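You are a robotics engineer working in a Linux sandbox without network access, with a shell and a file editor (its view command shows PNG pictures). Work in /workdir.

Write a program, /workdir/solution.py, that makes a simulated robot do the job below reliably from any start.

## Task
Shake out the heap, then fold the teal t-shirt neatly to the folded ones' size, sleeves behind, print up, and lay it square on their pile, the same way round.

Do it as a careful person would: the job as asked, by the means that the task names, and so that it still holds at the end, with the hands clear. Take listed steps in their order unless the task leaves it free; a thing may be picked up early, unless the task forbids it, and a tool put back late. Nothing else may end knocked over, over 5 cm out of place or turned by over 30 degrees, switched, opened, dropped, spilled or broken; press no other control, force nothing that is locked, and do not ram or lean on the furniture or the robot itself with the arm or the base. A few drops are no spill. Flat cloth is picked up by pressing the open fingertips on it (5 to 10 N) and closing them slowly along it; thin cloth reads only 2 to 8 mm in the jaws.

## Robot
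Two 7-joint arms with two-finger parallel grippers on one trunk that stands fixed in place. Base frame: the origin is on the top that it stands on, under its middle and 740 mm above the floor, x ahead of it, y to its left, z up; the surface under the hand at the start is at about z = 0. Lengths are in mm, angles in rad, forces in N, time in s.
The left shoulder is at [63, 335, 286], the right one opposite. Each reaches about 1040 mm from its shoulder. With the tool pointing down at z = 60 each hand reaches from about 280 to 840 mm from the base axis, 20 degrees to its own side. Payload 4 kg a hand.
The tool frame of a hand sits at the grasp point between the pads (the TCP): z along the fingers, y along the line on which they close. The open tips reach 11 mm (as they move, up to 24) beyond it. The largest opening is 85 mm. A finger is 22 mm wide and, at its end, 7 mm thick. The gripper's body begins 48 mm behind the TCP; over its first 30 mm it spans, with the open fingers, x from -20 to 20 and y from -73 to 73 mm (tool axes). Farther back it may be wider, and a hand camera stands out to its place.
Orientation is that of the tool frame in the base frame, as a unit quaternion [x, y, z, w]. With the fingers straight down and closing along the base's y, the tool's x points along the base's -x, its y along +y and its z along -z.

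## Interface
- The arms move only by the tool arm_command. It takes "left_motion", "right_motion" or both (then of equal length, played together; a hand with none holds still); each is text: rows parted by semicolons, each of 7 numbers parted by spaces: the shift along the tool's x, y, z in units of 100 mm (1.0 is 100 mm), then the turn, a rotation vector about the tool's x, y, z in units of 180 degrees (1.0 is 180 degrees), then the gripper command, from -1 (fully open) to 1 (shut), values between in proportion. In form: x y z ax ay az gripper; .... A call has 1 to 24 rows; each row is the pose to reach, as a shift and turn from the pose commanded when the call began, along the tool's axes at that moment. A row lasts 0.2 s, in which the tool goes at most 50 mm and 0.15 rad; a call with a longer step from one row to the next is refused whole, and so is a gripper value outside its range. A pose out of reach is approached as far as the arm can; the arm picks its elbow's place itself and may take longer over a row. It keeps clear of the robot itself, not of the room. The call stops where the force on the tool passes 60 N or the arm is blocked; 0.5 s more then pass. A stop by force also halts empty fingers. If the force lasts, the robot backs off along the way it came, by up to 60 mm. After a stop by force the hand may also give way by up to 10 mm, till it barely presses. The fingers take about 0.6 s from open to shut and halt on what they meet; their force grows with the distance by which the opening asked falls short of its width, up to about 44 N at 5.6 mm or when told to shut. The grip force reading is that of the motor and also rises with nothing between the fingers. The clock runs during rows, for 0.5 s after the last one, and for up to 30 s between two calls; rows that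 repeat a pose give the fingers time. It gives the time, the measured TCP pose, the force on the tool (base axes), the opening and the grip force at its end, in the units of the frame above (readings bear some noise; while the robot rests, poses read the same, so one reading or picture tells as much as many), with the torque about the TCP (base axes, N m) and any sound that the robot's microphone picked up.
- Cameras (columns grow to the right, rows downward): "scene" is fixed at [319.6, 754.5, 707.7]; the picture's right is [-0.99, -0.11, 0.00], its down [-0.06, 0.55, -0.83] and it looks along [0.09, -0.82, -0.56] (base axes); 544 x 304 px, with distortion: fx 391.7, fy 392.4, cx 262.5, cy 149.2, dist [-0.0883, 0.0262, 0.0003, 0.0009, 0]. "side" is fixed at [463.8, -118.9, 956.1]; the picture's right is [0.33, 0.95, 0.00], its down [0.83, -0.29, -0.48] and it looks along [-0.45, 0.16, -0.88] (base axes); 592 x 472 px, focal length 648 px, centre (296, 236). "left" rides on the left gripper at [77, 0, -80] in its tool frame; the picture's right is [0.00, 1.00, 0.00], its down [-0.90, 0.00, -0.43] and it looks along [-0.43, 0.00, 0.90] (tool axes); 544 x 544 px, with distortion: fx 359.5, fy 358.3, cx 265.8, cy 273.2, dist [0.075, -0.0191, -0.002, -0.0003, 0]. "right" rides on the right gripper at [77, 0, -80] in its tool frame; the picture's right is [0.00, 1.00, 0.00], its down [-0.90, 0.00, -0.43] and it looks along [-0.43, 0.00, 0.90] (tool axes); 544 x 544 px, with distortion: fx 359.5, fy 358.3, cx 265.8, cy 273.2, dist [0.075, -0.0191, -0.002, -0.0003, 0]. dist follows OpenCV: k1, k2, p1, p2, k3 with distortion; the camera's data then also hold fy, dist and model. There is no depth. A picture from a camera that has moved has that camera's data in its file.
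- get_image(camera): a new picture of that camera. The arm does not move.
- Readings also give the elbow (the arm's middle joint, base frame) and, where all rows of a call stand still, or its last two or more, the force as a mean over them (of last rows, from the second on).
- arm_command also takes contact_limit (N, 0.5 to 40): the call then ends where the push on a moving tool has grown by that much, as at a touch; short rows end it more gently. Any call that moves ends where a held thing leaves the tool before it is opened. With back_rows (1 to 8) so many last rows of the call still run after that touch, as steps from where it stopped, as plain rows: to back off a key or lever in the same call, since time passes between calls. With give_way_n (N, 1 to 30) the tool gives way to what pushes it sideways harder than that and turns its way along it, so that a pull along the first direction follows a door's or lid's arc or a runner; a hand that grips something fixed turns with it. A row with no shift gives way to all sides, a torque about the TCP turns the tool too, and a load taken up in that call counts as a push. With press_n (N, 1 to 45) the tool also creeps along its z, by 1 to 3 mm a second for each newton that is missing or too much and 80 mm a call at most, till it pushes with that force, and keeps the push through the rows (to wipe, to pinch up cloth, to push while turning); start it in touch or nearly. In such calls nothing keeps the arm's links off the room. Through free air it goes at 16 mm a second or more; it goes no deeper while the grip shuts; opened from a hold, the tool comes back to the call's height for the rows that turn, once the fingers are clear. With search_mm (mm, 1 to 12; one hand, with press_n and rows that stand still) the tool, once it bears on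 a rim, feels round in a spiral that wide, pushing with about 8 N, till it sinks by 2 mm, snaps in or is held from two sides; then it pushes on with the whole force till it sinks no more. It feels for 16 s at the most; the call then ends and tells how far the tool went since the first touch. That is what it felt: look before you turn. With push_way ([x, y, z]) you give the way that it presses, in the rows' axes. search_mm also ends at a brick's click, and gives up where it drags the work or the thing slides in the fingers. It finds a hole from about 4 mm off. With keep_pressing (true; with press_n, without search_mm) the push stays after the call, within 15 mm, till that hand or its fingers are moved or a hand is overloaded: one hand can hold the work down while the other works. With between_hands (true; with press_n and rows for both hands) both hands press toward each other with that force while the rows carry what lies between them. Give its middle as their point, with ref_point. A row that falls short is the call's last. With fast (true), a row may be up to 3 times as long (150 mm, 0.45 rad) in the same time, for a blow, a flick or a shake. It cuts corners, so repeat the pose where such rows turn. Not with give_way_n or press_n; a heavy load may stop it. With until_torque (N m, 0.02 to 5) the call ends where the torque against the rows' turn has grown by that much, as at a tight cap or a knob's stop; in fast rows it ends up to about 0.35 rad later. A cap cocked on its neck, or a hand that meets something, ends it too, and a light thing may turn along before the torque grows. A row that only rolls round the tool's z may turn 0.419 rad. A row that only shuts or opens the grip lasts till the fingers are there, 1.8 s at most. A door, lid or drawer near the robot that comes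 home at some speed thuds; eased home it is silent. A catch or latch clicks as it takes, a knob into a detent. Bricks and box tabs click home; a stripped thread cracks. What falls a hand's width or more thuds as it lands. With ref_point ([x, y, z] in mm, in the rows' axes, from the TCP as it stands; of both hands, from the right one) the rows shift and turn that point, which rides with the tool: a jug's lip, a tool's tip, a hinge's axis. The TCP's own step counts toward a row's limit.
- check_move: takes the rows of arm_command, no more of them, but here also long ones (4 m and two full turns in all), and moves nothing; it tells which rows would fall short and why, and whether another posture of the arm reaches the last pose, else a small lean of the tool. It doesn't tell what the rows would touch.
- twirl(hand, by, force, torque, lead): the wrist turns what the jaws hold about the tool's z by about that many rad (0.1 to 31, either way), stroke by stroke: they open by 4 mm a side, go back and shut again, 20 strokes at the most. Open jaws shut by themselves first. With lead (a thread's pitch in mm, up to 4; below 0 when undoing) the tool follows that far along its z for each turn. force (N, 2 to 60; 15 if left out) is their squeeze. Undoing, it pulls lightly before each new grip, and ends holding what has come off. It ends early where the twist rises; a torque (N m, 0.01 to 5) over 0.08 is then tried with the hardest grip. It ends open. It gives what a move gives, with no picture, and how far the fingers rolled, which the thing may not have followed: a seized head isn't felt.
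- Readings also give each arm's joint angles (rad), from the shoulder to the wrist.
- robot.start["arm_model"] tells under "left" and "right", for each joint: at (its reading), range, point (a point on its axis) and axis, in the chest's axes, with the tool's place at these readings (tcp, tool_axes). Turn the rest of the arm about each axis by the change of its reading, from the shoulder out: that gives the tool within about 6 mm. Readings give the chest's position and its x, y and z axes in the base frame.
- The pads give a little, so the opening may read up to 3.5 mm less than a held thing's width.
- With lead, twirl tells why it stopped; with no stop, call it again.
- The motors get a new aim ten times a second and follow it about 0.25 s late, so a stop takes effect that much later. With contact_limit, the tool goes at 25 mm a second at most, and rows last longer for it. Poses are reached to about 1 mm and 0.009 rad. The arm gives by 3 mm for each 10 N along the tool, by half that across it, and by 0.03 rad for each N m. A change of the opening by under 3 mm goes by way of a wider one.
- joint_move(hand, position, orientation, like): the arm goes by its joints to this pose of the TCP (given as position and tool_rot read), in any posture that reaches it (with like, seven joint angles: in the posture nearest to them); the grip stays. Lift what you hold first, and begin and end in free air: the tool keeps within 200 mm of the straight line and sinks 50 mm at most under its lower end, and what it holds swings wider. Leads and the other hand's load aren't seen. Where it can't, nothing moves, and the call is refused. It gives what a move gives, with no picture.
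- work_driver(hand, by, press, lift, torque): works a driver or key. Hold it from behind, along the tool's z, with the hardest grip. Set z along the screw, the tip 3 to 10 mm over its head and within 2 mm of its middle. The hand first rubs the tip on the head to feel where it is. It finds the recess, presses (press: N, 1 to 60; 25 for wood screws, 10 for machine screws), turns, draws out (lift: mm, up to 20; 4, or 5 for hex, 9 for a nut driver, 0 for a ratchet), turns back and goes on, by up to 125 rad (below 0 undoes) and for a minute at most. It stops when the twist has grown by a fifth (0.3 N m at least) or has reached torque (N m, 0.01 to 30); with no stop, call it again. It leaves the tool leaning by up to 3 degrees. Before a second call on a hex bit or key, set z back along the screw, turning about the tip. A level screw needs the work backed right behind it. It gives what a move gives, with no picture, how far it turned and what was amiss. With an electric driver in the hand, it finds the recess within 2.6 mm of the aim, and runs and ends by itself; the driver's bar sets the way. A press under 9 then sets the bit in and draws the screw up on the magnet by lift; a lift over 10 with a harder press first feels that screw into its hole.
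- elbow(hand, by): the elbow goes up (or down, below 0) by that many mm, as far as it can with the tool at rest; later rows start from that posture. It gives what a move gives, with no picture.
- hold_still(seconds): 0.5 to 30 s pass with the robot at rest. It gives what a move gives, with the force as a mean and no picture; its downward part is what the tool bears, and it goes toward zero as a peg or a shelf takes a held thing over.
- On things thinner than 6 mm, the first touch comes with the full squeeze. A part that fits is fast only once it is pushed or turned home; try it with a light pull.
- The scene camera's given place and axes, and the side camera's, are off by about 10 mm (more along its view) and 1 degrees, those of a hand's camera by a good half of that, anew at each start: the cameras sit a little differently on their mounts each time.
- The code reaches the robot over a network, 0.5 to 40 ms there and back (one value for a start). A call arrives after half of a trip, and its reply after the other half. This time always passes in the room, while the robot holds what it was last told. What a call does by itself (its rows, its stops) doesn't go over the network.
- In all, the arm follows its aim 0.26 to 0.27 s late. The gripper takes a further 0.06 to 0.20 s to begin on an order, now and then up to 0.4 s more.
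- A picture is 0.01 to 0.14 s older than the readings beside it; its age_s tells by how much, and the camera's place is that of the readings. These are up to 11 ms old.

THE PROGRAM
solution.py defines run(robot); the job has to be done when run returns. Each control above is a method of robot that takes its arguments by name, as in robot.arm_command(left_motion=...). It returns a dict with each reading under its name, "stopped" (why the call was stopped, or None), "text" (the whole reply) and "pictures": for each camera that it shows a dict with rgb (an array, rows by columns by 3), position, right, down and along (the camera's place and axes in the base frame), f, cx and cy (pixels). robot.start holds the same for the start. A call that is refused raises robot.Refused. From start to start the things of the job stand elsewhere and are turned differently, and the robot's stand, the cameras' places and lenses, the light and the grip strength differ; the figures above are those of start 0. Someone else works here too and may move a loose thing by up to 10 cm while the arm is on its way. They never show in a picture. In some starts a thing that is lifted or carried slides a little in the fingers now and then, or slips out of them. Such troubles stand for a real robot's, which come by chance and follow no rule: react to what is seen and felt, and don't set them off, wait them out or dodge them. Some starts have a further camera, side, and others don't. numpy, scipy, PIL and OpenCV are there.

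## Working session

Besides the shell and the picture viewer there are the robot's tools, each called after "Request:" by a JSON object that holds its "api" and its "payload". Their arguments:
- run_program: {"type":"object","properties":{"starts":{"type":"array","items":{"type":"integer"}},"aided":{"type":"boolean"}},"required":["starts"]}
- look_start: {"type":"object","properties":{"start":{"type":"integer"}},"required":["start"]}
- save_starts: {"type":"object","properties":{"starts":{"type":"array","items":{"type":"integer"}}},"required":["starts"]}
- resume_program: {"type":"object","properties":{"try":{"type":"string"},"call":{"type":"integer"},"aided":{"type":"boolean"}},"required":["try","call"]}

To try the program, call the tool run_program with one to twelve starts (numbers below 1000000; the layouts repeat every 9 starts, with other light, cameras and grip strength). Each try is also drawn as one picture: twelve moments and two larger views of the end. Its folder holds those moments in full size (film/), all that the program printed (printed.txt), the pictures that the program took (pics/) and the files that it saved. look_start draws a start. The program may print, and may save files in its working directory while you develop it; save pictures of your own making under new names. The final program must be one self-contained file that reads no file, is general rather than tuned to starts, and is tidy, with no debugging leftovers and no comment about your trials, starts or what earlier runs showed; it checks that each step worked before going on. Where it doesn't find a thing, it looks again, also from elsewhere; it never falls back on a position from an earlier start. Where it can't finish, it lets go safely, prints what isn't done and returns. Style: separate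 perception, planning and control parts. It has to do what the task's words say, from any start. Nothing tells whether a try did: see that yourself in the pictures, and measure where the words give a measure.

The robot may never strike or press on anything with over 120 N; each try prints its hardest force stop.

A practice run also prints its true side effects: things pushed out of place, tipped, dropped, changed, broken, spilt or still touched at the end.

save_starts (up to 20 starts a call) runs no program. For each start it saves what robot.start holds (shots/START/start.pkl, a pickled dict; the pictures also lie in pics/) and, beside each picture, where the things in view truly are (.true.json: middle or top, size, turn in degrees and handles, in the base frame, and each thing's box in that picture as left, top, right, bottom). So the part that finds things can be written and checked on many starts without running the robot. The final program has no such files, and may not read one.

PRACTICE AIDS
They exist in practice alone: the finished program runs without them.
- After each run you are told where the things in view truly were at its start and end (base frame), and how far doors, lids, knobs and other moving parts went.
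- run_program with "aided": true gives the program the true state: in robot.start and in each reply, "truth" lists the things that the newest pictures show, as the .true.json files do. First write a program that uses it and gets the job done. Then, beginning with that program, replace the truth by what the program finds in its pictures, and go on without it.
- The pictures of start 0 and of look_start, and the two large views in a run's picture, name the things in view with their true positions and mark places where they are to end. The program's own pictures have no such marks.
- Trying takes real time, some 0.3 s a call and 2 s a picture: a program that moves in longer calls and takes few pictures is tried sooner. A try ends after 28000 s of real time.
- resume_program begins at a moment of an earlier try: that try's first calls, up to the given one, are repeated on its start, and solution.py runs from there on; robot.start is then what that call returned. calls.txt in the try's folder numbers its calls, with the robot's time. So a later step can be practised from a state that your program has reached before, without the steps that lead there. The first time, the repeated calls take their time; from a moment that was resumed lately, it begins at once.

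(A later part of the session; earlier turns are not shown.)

```bash
cd /workdir && ls && wc -l src/*.py
```

```text
core.py
data.pkl
exp
exp1.py
exp2.py
old
pics
runs
shots
solution.py
src
start0
tools
view
   48 src/a_head.py
  164 src/b_see.py
  179 src/b_shirt.py
  185 src/c_arms.py
  342 src/d_plan.py
  107 src/dev.py
   17 src/dev_draw.py
    6 src/dev_log.py
  171 src/e_control.py
  249 src/f_task.py
 1468 total
```

```bash
cd /workdir && cat src/a_head.py src/b_see.py
```

```text
"""Shake out the teal t-shirt, fold it like the folded ones and lay it on their pile.

Lengths are in mm and angles in degrees, in the robot's base frame. A hand's pose is the
vector [x, y, z, yaw, lean_x, lean_y, opening]: at yaw -180 the jaws close along y and the hand
camera is on the far side; the lean tells which way and how far the wrist tips from upright.
"""
import functools
import itertools
import re
from dataclasses import dataclass

import cv2
import numpy as np
from scipy import ndimage, optimize
from scipy.spatial.transform import Rotation

HANDS = ("left", "right")
SIDES = {"left": 1, "right": -1}


class Trouble(Exception):
    """A step did not work as planned."""


class Missed(Trouble):
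    """A pinch caught no cloth; the shirt still lies as it did."""


def heading(angle):
    return np.array([np.cos(np.radians(angle)), np.sin(np.radians(angle))])


def bearing(vector):
    return float(np.degrees(np.arctan2(vector[1], vector[0])))


def wrap(angle, period=360):
    return (angle + period / 2) % period - period / 2


def across(vector):
    return np.array([-vector[1], vector[0]])


def distance(a, b):
    return float(np.linalg.norm(np.subtract(a, b)))


# ------------------------------------------------------------------ perception: pictures

CELL = 2.0
MAP_ORIGIN = np.array([-100.0, -440.0])
MAP_POINTS = MAP_ORIGIN + CELL * np.moveaxis(np.indices((420, 600)), 0, -1)
FLOWER_FROM_NECK = 129
MOUNT_SPREAD = np.array([3, 3, 7, 0.006, 0.006, 0.006])


class View:
    """A picture of the hand camera; mount corrects the camera's place and turn on the hand."""

    def __init__(self, picture, mount=(0,) * 6):
        axes = np.array([picture["right"], picture["down"], picture["along"]], float).T
        self.position = picture["position"] + axes @ mount[:3]
        self.axes = axes @ Rotation.from_rotvec(mount[3:]).as_matrix()
        self.focal = np.array([picture["f"], picture.get("fy", picture["f"])])
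        self.middle = np.array([picture["cx"], picture["cy"]])
        self.distortion = np.array(picture.get("dist", np.zeros(5)), float)
        self.rgb = picture["rgb"]

    def slopes(self, points, z):
        local = (np.insert(np.asarray(points, float), 2, z, axis=-1) - self.position) @ self.axes
        return np.clip(local[..., :2] / np.maximum(local[..., 2:], 1), -1.2, 1.2)

    def pixels(self, points, z):
        x, y = np.moveaxis(self.slopes(points, z), -1, 0)
        k1, k2, p1, p2, k3 = self.distortion
        r2 = x * x + y * y
        radial = 1 + r2 * (k1 + r2 * (k2 + r2 * k3))
        bent = np.stack([x * radial + 2 * p1 * x * y + p2 * (r2 + 2 * x * x),
                         y * radial + 2 * p2 * x * y + p1 * (r2 + 2 * y * y)], -1)
        return bent * self.focal + self.middle

    def on_plane(self, pixel, z):
        slopes = cv2.undistortPoints((np.reshape(pixel, (1, 1, 2)) - self.middle) / self.focal,
                                     np.eye(3), self.distortion)
        ray = self.axes @ np.r_[slopes.ravel(), 1]
        return (self.position + ray * (z - self.position[2]) / ray[2])[:2]

    def sees(self, points, z):
        """Which points are in the picture and not where the open fingers show."""
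        pixels, slopes = self.pixels(points, z), self.slopes(points, z)
        inside = ((pixels > 2) & (pixels < np.array(self.rgb.shape[1::-1]) - 3)).all(-1)
        return inside & ((slopes[..., 1] < 0.12) | (np.abs(slopes[..., 0]) < 0.3)) & (slopes[..., 1] < 0.65)

    def top_view(self, z):
        """The colours on the plane at height z as a map, and which of its cells were seen."""
        pixels = self.pixels(MAP_POINTS, z).astype(np.float32)
        smooth = cv2.GaussianBlur(self.rgb.astype(np.float32), (0, 0), 0.6)
        return cv2.remap(smooth, pixels, None, cv2.INTER_LINEAR), self.sees(MAP_POINTS, z)


def is_teal(colours):
    red, green, blue = np.moveaxis(colours.astype(np.float32), -1, 0)
    return (green > 1.22 * red + 4) & (blue < 1.5 * green)


def is_pink(colours):
    red, green, blue = np.moveaxis(colours.astype(np.float32), -1, 0)
    return (red + blue > 2.16 * green + 14) & (blue > 0.88 * green) & (red > 1.1 * green)


def largest_part(mask):
    labels, count = ndimage.label(mask)
    if not count:
        return mask
    return ndimage.binary_fill_holes(labels == 1 + np.bincount(labels.ravel())[1:].argmax())


def flower_pixel(view):
    """Where the picture shows the round pink flower of a shirt other than the teal one, or None."""
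    smooth = cv2.GaussianBlur(view.rgb, (0, 0), 1)
    petals = ndimage.binary_closing(is_pink(smooth), iterations=3)
    pink = ndimage.binary_opening(ndimage.binary_fill_holes(petals), iterations=5)
    labels, _ = ndimage.label(pink)
    on_teal = np.unique(labels[ndimage.binary_dilation(ndimage.binary_opening(is_teal(smooth), iterations=4),
                                                       iterations=9)])
    pixels = np.argwhere(largest_part(pink & ~np.isin(labels, on_teal)))[:, ::-1]
    if len(pixels) < 400:
        return None
    small, large = np.linalg.eigvalsh(np.cov(pixels.T))
    return pixels.mean(0) if small > 0.5 * large else None


def calibrate(pictures):
    """The camera's mount and the flower's place, from pictures of the pile taken all round."""
    sightings = [(picture, flower_pixel(View(picture))) for picture in pictures]
    sightings = [(picture, pixel) for picture, pixel in sightings if pixel is not None]
    if len(sightings) < 3:
        return None

    def errors(guess):
        mount, flower = guess[:6] * MOUNT_SPREAD, guess[6:]
        misses = [View(picture, mount).pixels(flower[:2], flower[2]) - pixel for picture, pixel in sightings]
        return np.r_[np.ravel(misses) / 0.5, guess[:6]]

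    first = View(sightings[0][0]).on_plane(sightings[0][1], 0)
    found = optimize.least_squares(errors, np.r_[np.zeros(6), first, 0])
    return (found.x[:6] * MOUNT_SPREAD, found.x[6:]) if found.cost < 25 else None


@dataclass
class Box:
    """A rectangle on the table; length runs along its angle."""
    centre: np.ndarray
    angle: float
    length: float
    width: float

    def point(self, along, aside=0):
        return self.centre + along * heading(self.angle) + aside * heading(self.angle + 90)

    def flower(self):
        """Where the flower belongs if this is a folded shirt."""
        return self.point(self.length / 2 - FLOWER_FROM_NECK)

    def local(self, points):
        return (points - self.centre) @ np.array([heading(self.angle), heading(self.angle + 90)]).T


def side_direction(mask, near):
    """Of the four directions in which a rectangular mask's sides run, the nearest to this one."""
    _, _, angle = cv2.minAreaRect(MAP_POINTS[mask].astype(np.float32))
    return near + wrap(angle - near, 90)


def fit_box(mask, rough_angle):
    """The box of a folded shirt, squared by its two long sides."""
    points = MAP_POINTS[mask]
    box = Box(points.mean(0), rough_angle, 0, 0)
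    for _ in range(4):
        along, aside = box.local(points).T
        low, high = np.percentile(along, [0.3, 99.7])
        levels = np.linspace(low, high, 21)[3:-4]
        sides = np.array([np.percentile(aside[np.abs(along - level) < 4], [0.5, 99.5]) for level in levels])
        slope, _ = np.polyfit(levels, sides.mean(1), 1)
        box = Box(box.point((low + high) / 2, np.median(sides.mean(1))), box.angle + np.degrees(np.arctan(slope)),
                  high - low + CELL, np.median(np.diff(sides)) + CELL)
    return box


def find_pile(view, top):
    """The top folded shirt as a box whose angle points to the neck, or None."""
    pixel = flower_pixel(view)
    if pixel is None:
        return None
    flower = view.on_plane(pixel, top)
    colours, seen = view.top_view(top)
    red, green, blue = np.moveaxis(np.log(colours + 8), -1, 0)
    tint = cv2.GaussianBlur(np.dstack([red - green, blue - green]), (0, 0), 0.7)
    radius = np.linalg.norm(MAP_POINTS - flower, axis=-1)
    cloth = np.median(tint[seen & (radius > 45) & (radius < 80)], axis=0)
    table = np.median(tint[seen & (radius > 180) & (radius < 260)], axis=0)
    near_cloth = np.linalg.norm(tint - cloth, axis=-1) < 0.55 * distance(cloth, table)
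    past_cloth = (tint - table) @ (cloth - table) > 0.5 * distance(cloth, table) ** 2
    for like_cloth in (near_cloth, near_cloth | past_cloth):
        mask = largest_part(ndimage.binary_opening(like_cloth & seen | (radius < 70), iterations=2))
        if not (ndimage.binary_dilation(mask, iterations=2) & ~seen).any():
            box = fit_box(mask, side_direction(mask, bearing(MAP_POINTS[mask].mean(0) - flower)))
            if mask.sum() * CELL ** 2 > 0.9 * box.length * box.width and distance(box.flower(), flower) < 18:
                return box
    return None
```

```bash
cd /workdir && cat src/b_shirt.py src/c_arms.py
```

```text
# ------------------------------------------------------------------ perception: the shirt

# The shirt's cut as (along, aside) from the middle of its hem; the other half mirrors it.
CUT = {"hem": (0, 161), "armpit": (263, 161), "cuff": (250, 205), "sleeve": (345, 245),
       "shoulder": (397, 133), "collar": (437, 52), "nape": (422, 0)}
CUT_LENGTH = CUT["collar"][0]
CUT_FLOWER = np.array([CUT_LENGTH - FLOWER_FROM_NECK, 0])
WHOLE_FLOWER = 2000
CUT_ORIGIN = np.array([-500.0, -700.0])


def depth_map(mask, cell):
    """Distance from the mask's outline, positive inside."""
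    inside, outside = (cv2.distanceTransform(part.astype(np.uint8), cv2.DIST_L2, 5) for part in (mask, ~mask))
    return cell * np.where(mask, inside - 0.5, 0.5 - outside)


def look_up(grid, origin, cell, points):
    return ndimage.map_coordinates(grid, np.moveaxis((points - origin) / cell, -1, 0), order=1, mode="nearest")


def draw_cut():
    half = np.array(list(CUT.values()), float)
    outline = (np.r_[half, half[::-1] * [1, -1]] - CUT_ORIGIN) / CELL
    return cv2.fillPoly(np.zeros((700, 700), np.uint8), [np.int32(outline[:, ::-1].round())], 1) > 0


CUT_MASK = draw_cut()
CUT_AREA = CUT_MASK.sum() * CELL ** 2
CUT_DEPTH = depth_map(CUT_MASK, CELL)


def cut_depth(points):
    return look_up(CUT_DEPTH, CUT_ORIGIN, CELL, points)


@dataclass
class Corner:
    point: np.ndarray
    inward: np.ndarray
    angle: float


class Outline:
    """The shirt's silhouette on the table map, its corners, and what shows of its pink flower."""

    def __init__(self, mask, pink):
        self.mask = mask
        self.points = MAP_POINTS[mask]
        self.centre = self.points.mean(0)
        self.cover = len(self.points) * CELL ** 2 / CUT_AREA
        self.depths = depth_map(mask, CELL)
        self.flower_area = (pink & mask).sum() * CELL ** 2
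        self.flower = MAP_POINTS[pink & mask].mean(0) if self.flower_area > 300 else None
        contours, _ = cv2.findContours(mask.astype(np.uint8), cv2.RETR_EXTERNAL, cv2.CHAIN_APPROX_NONE)
        ring = MAP_ORIGIN + CELL * max(contours, key=len)[:, 0, ::-1]
        ring = np.r_[ring, ring[:1]]
        run = np.r_[0, np.cumsum(np.linalg.norm(np.diff(ring, axis=0), axis=1))]
        self.edge = np.stack([np.interp(np.arange(0, run[-1], CELL), run, axis) for axis in ring.T], 1)
        self.span = 2 * cv2.minEnclosingCircle(self.edge.astype(np.float32))[1]
        self.corners = self.find_corners()

    def depth(self, points):
        return look_up(self.depths, MAP_ORIGIN, CELL, np.atleast_2d(points))

    def find_corners(self, reach=15):
        legs = [np.roll(self.edge, step, 0) - self.edge for step in (reach, -reach)]
        back, ahead = (leg / np.maximum(np.linalg.norm(leg, axis=1, keepdims=True), 1e-6) for leg in legs)
        angles = np.degrees(np.arccos(np.clip((back * ahead).sum(1), -1, 1)))
        inward = (back + ahead) / np.maximum(np.linalg.norm(back + ahead, axis=1, keepdims=True), 1e-6)
        angles[self.depth(self.edge + 10 * inward) < 1] = 180
        angles = ndimage.gaussian_filter1d(angles, 1, mode="wrap")
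        tips = (angles == ndimage.minimum_filter1d(angles, 2 * reach + 1, mode="wrap")) & (angles < 150)
        return [Corner(self.edge[k], inward[k], angles[k]) for k in np.flatnonzero(tips)]


def find_shirt(views, z):
    """The shirt's outline from one or more views, and the points where it may go on unseen."""
    teal = pink = seen = np.zeros(MAP_POINTS.shape[:2], bool)
    for view in views:
        colours, visible = view.top_view(z)
        teal = teal | is_teal(colours) & visible & ~seen
        pink = pink | is_pink(colours) & visible & ~seen
        seen = seen | visible
    teal = largest_part(ndimage.binary_opening(teal))
    if teal.sum() * CELL ** 2 < 0.03 * CUT_AREA:
        return None, []
    pink = ndimage.binary_opening(pink, iterations=2) & ndimage.binary_closing(
        teal, np.ones((9, 9)), iterations=4)
    mask = largest_part(teal | ndimage.binary_dilation(pink, iterations=2))
    return Outline(mask, pink), MAP_POINTS[ndimage.binary_dilation(mask) & ~seen]


def hem_misfit(outline, frame):
    """How unlike a hem the stretch of outline across the frame's start is: a hem has no notch, two
    parallel sides lead from it to a wider part, and any print lies in line with its middle."""
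    ends = [frame.point(0, side * frame.width / 2) for side in (1, -1)]
    edge = np.abs(outline.depth(np.linspace(*ends, 21)[2:-2]))
    steps = np.arange(20, 151, 10)[:, None]
    sides = min(sum(np.abs(outline.depth(end + steps * heading(frame.angle + skew))).mean() for end in ends)
                for skew in range(-18, 19, 6))
    along, aside = frame.local(outline.points).T
    bulge = np.abs(aside[along < 120]).max() - frame.width / 2
    flower = CUT_FLOWER if outline.flower is None else frame.local(outline.flower)
    misplaced = max(abs(flower[1]) - 50, 0) + max(150 - flower[0], 0)
    if edge.max() > 60:
        return np.inf
    return 8 * (edge.max() - edge.mean()) + 2 * sides + bulge + misplaced - 0.3 * np.ptp(aside) - 300 * outline.cover


def find_hem(outline):
    """If both corners of the hem show: a frame that starts midway between them and points to the neck."""
    frames = [Box((first.point + second.point) / 2, bearing(across(second.point - first.point)), 0,
                  distance(first.point, second.point)) for first, second in itertools.permutations(outline.corners, 2)]
    rated = [(hem_misfit(outline, frame), frame) for frame in frames
             if 220 < frame.width < 360 and frame.local(outline.centre)[0] > 0]
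    misfit, frame = min(rated, key=lambda pair: pair[0], default=(np.inf, None))
    return frame if misfit < -150 else None


def hem_corner(outline, hem, side):
    return min(outline.corners, key=lambda corner: distance(corner.point, hem.point(0, side * hem.width / 2)))


def sleeve_corner(outline, hem, side):
    """The most outlying corner on one side of the upper part, or None."""
    spots = [(hem.local(corner.point) * [1, side], corner) for corner in outline.corners]
    rated = [(aside + 0.3 * along - 0.3 * corner.angle, corner) for (along, aside), corner in spots
             if along > 180 and aside > 100]
    return max(rated, key=lambda pair: pair[0], default=(0, None))[1]


def print_is_up(outline, hem):
    """Whether the print side is up at the hem; None where the chest is folded over and hides it.
    A flower that shows only in part is taken to be on a fold."""
    if outline.flower_area > WHOLE_FLOWER:
        return True
    return False if outline.flower is not None or hem.local(outline.points)[:, 0].max() > 345 else None


def side_profile(outline, frame, side):
    """How far the silhouette reaches to one side of the frame, from the hem up to the shoulder."""
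    along, aside = frame.local(outline.points).T
    return np.array([np.max(side * aside[np.abs(along - level) < 12], initial=0) for level in range(25, 390, 24)])


def flat_frame(outline, hem):
    """If the shirt lies flat, print down and with its neck toward the robot: its frame, which
    starts in the middle of the hem. Otherwise None."""
    if hem is None or outline.cover < 0.82 or outline.flower is not None or abs(wrap(hem.angle - 180)) > 15:
        return None
    angle = bearing(outline.centre - hem.centre)
    body = fit_box(outline.mask & (hem.local(MAP_POINTS)[..., 0] < 235), angle)
    frame = Box(body.point(-body.length / 2), angle, 0, body.width)
    needed = [frame.point(along, side * aside) for side in (1, -1) for along, aside in (
        (20, 0), (25, 70), (35, 135), (100, 140), (200, 142), (345, 145), (370, 115), (400, 52), (398, 0))]
    stray = cut_depth(frame.local(outline.points)).min()
    return frame if outline.depth(np.array(needed)).min() > -2 and stray > -30 else None


def neat_box(outline, angle, length, width):
    """The silhouette's box if the shirt fills it and it has about this size; otherwise None."""
    box = fit_box(outline.mask, angle)
    filled = outline.cover * CUT_AREA / (box.length * box.width)
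    stray = np.abs(box.local(outline.points)[:, 1]).max() - box.width / 2
    fits = abs(box.length - length) < 0.11 * length and abs(box.width - width) < 0.14 * width
    return box if fits and filled > 0.86 and stray < 20 else None


def find_package(outline, pile):
    """If the shirt lies folded like those on the pile, print up: its box, pointing to the neck."""
    if outline.flower_area > WHOLE_FLOWER:
        for near in (pile.angle - 10, pile.angle - 70):
            box = neat_box(outline, side_direction(outline.mask, near), pile.length + 5, pile.width + 8)
            if box and distance(box.flower(), outline.flower) < 28:
                return box
    return None


# ------------------------------------------------------------------ planning: arms

FRONT_WALL, RIGHT_WALL = 728, -432
SHELF_EDGE = np.array([515, 685])
POLE = np.array([[20, 0, 50, 60], [-20, 0, 170, 35], [-60, 0, 290, 35], [-100, 0, 410, 35]])
HAND_BALLS = np.array([[0, 0, -10, 20], [0, 28, -65, 30], [0, -28, -65, 30], [0, 0, -125, 45],
                       [0, 0, -190, 45], [0, 0, -250, 48], [0, 0, -310, 50],
                       [80, 0, -88, 22], [62, 0, -175, 32]])
FINGER_REACH = 24
ELBOW_BALL, ELBOW_BULGE = 9, 48
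ELBOW_EASY_Y, ELBOW_LAST_Y = -275, -315
ELBOW_Y = {"left": 335, "right": -225}


def pose(point, z, yaw=-180, lean=(0, 0), opening=0):
    return np.array([point[0], point[1], z, yaw, lean[0], lean[1], opening], float)


def tool_axes(poses):
    flat = np.radians(np.reshape(poses, (-1, 7)))
    zero = np.zeros(len(flat))
    tilt = Rotation.from_rotvec(np.c_[-flat[:, 5], flat[:, 4], zero])
    turn = Rotation.from_rotvec(np.c_[zero, zero, flat[:, 3]])
    axes = (tilt * turn).as_matrix() @ np.diag([-1.0, 1.0, -1.0])
    return axes.reshape(np.shape(poses)[:-1] + (3, 3))


def tips_at(point, z, yaw, lean, opening=0):
    """The pose that puts the fingertips at this point and height."""
    result = pose(point, z, yaw, lean, opening)
    result[:3] -= FINGER_REACH * tool_axes(result)[:, 2]
    return result


def fingertips(at):
    return at[:3] + FINGER_REACH * tool_axes(at)[:, 2]


def shifted(start, shift, opening=None):
    result = np.array(start, float)
    result[:3] += shift
    if opening is not None:
        result[6] = opening
    return result


def legs(routes, first, end=None):
    return {hand: route[first:end] for hand, route in routes.items()}


def subdivide(routes, step, turn):
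    """Fills in the hands' routes (arrays [..., waypoint, 7]) in step with each other."""
    spans = {hand: np.diff(route, axis=-2) for hand, route in routes.items()}
    sizes = [np.maximum(np.linalg.norm(span[..., :3], axis=-1) / step,
                        np.linalg.norm(span[..., 3:6], axis=-1) / turn) for span in spans.values()]
    counts = np.max([size.reshape(-1, size.shape[-1]).max(0) for size in sizes], axis=0)
    counts = np.maximum(np.ceil(counts), 1).astype(int)
    leg = np.repeat(np.arange(len(counts)), counts)
    part = np.concatenate([np.arange(1, n + 1) / n for n in counts])[:, None]
    return {hand: routes[hand][..., leg, :] + part * spans[hand][..., leg, :] for hand in routes}


class Arm:
    """Kinematics of one arm, for many postures at once; its body is a chain of balls."""

    def __init__(self, model, chest):
        self.rest = np.array(model["at"])
        self.limits = np.array(model["range"]).T
        self.points = np.array(model["point"]) + chest
        self.axes = np.array(model["axis"]) / np.linalg.norm(model["axis"], axis=1)[:, None]
        self.skews = np.array([np.cross(np.eye(3), axis) for axis in self.axes])
        self.tcp = np.array(model["tcp"]) + chest
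        self.tool = np.array(model["tool_axes"]).T
        self.radii = np.r_[[50] * 3, [48] * 6, [52], [44] * 3, HAND_BALLS[:, 3]]
        self.bulge = ELBOW_BULGE * (np.arange(len(self.radii)) == ELBOW_BALL)

    def forward(self, joints):
        turn = np.tile(np.eye(3), (len(joints), 1, 1))
        shift = np.zeros((len(joints), 3))
        points, axes = [], []
        for k, angle in enumerate((joints - self.rest).T[:, :, None, None]):
            points.append(turn @ self.points[k] + shift)
            axes.append(turn @ self.axes[k])
            skew = self.skews[k]
            turn = turn @ (np.eye(3) + np.sin(angle) * skew + (1 - np.cos(angle)) * (skew @ skew))
            shift = points[k] - turn @ self.points[k]
        return turn @ self.tcp + shift, turn @ self.tool, np.stack(points, 1), np.stack(axes, 1)

    def solve(self, joints, poses, rounds):
        """The nearest postures that reach the poses, and by how much they miss them."""
        wanted = tool_axes(poses)
        for left in range(rounds, -1, -1):
            tcp, tool, points, axes = self.forward(joints)
            twist = np.cross(tool, wanted, axis=1).sum(2) / 2
            error = np.c_[(poses[:, :3] - tcp) / 300, twist]
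            if left:
                rates = np.concatenate([np.cross(axes, tcp[:, None] - points) / 300, axes], 2)
                gram = rates.transpose(0, 2, 1) @ rates + 1e-3 * np.eye(6)
                change = (rates @ np.linalg.solve(gram, error[..., None]))[..., 0]
                change /= np.maximum(1, np.abs(change).max(1, keepdims=True) / 0.4)
                joints = np.clip(joints + change, self.limits[0] + 0.04, self.limits[1] - 0.04)
        return joints, 300 * np.linalg.norm(error, axis=1)

    def balls(self, joints):
        tcp, tool, points, _ = self.forward(joints)
        shoulder, elbow, wrist = (points[:, None, k] for k in (1, 3, 5))
        return np.concatenate([
            shoulder * [1, 1, 0] + np.array([50, 130, 210])[:, None] * [0, 0, 1],
            shoulder + np.linspace(0, 1, 7)[:, None] * (elbow - shoulder),
            elbow + np.linspace(0.25, 0.75, 3)[:, None] * (wrist - elbow),
            tcp[:, None] + HAND_BALLS[:, :3] @ tool.transpose(0, 2, 1)], 1)

    def follow(self, joints, paths, fixtures):
        """Balls along each path [option, step, 7], and each path's least clearance from the room
        and from the fixtures, which are balls too."""
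        joints = np.tile(joints, (len(paths), 1))
        balls, reached = [], np.ones(len(paths), bool)
        for poses in paths.transpose(1, 0, 2):
            joints, miss = self.solve(joints, poses, 3)
            reached &= miss < 6
            balls.append(self.balls(joints))
        balls = np.stack(balls, 1)
        shelf = np.linalg.norm(np.maximum(SHELF_EDGE - balls[..., ::2], 0), axis=-1)
        fixed = (np.linalg.norm(balls[..., None, :] - fixtures[:, :3], axis=-1) - fixtures[:, 3]).min(-1)
        room = np.min([FRONT_WALL - balls[..., 0], balls[..., 1] - RIGHT_WALL - self.bulge, shelf, fixed], 0)
        own = (np.linalg.norm(balls[:, :, 13:, None] - balls[:, :, None, :7], axis=-1)
               - self.radii[13:, None] - self.radii[:7]).min((1, 2, 3))
        clearance = np.minimum((room - self.radii).min((1, 2)), own)
        return balls, np.where(reached, clearance, -np.inf)

    def posture(self, target, elbow_y):
        """The posture for a pose in which the elbow stands on top, as near to this y as it can."""
        wrist = target[:3] + tool_axes(target) @ HAND_BALLS[6, :3]
        base = np.radians(bearing(wrist - self.points[1])) * self.axes[0, 2]
        seeds = np.array([[base + swivel, 0.4, -swivel, 1.6, 0, 1.1, 0] for swivel in np.linspace(-1, 1, 21)])
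        joints, miss = self.solve(seeds, np.tile(target, (len(seeds), 1)), 30)
        return joints[np.argmin(np.abs(self.forward(joints)[2][:, 3, 1] - elbow_y) + 20 * miss)]


class RoutePlanner:
    """Picks, out of several ways to do a move, the cheapest that keeps both arms clear."""

    def __init__(self, start):
        chest = np.array(start["chest position"], float)
        self.arms = {hand: Arm(start["arm_model"][hand], chest) for hand in HANDS}

    def choose(self, joints, poses, options):
        """options: for each moving hand a list of (cost, waypoints). Yields (cost, routes): first the
        cheapest pair, then others that keep the arms ever farther apart."""
        length = len(next(iter(options.values()))[0][1])
        offered = {hand: options.get(hand, [(0, [poses[hand]] * length)]) for hand in HANDS}
        routes = {hand: np.array([[poses[hand], *way] for _, way in offered[hand]]) for hand in HANDS}
        paths = subdivide(routes, 50, 17)
        balls, ranked = {}, {}
        for hand, other in (HANDS, HANDS[::-1]):
            column = np.c_[self.arms[other].balls(joints[other][None])[0, :4], [55] * 4]
            balls[hand], clear = self.arms[hand].follow(joints[hand], paths[hand], np.r_[POLE, column])
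            elbow_out = np.maximum(ELBOW_EASY_Y - balls[hand][:, :, ELBOW_BALL, 1].min(1), 0)
            costs = np.array([cost for cost, _ in offered[hand]]) + self.crowding(clear) + 0.4 * elbow_out
            ranked[hand] = [(costs[k], k) for k in np.flatnonzero(clear > 0)]
        pairs = sorted((cost_l + cost_r, i, j) for cost_l, i in ranked["left"] for cost_r, j in ranked["right"])
        reach = self.arms["left"].radii[:, None] + self.arms["right"].radii

        @functools.cache
        def gap(i, j):
            return (np.linalg.norm(balls["left"][i][:, :, None] - balls["right"][j][:, None], axis=-1) - reach).min()

        for margin in range(5, 40, 6):
            best = None
            for cost, i, j in pairs:
                if best and best[0] <= cost:
                    break
                if gap(i, j) > margin:
                    best = min(best or (np.inf,), (cost + self.crowding(gap(i, j) - 5), i, j))
            if best is None:
                return
            picks = dict(zip(HANDS, best[1:]))
            yield best[0], {hand: routes[hand][picks[hand], 1:] for hand in options}
            pairs = [pair for pair in pairs if pair[1:] != best[1:]]

    @staticmethod
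    def crowding(clearance):
        return 1.5 * np.clip(25 - clearance, 0, 25)
```

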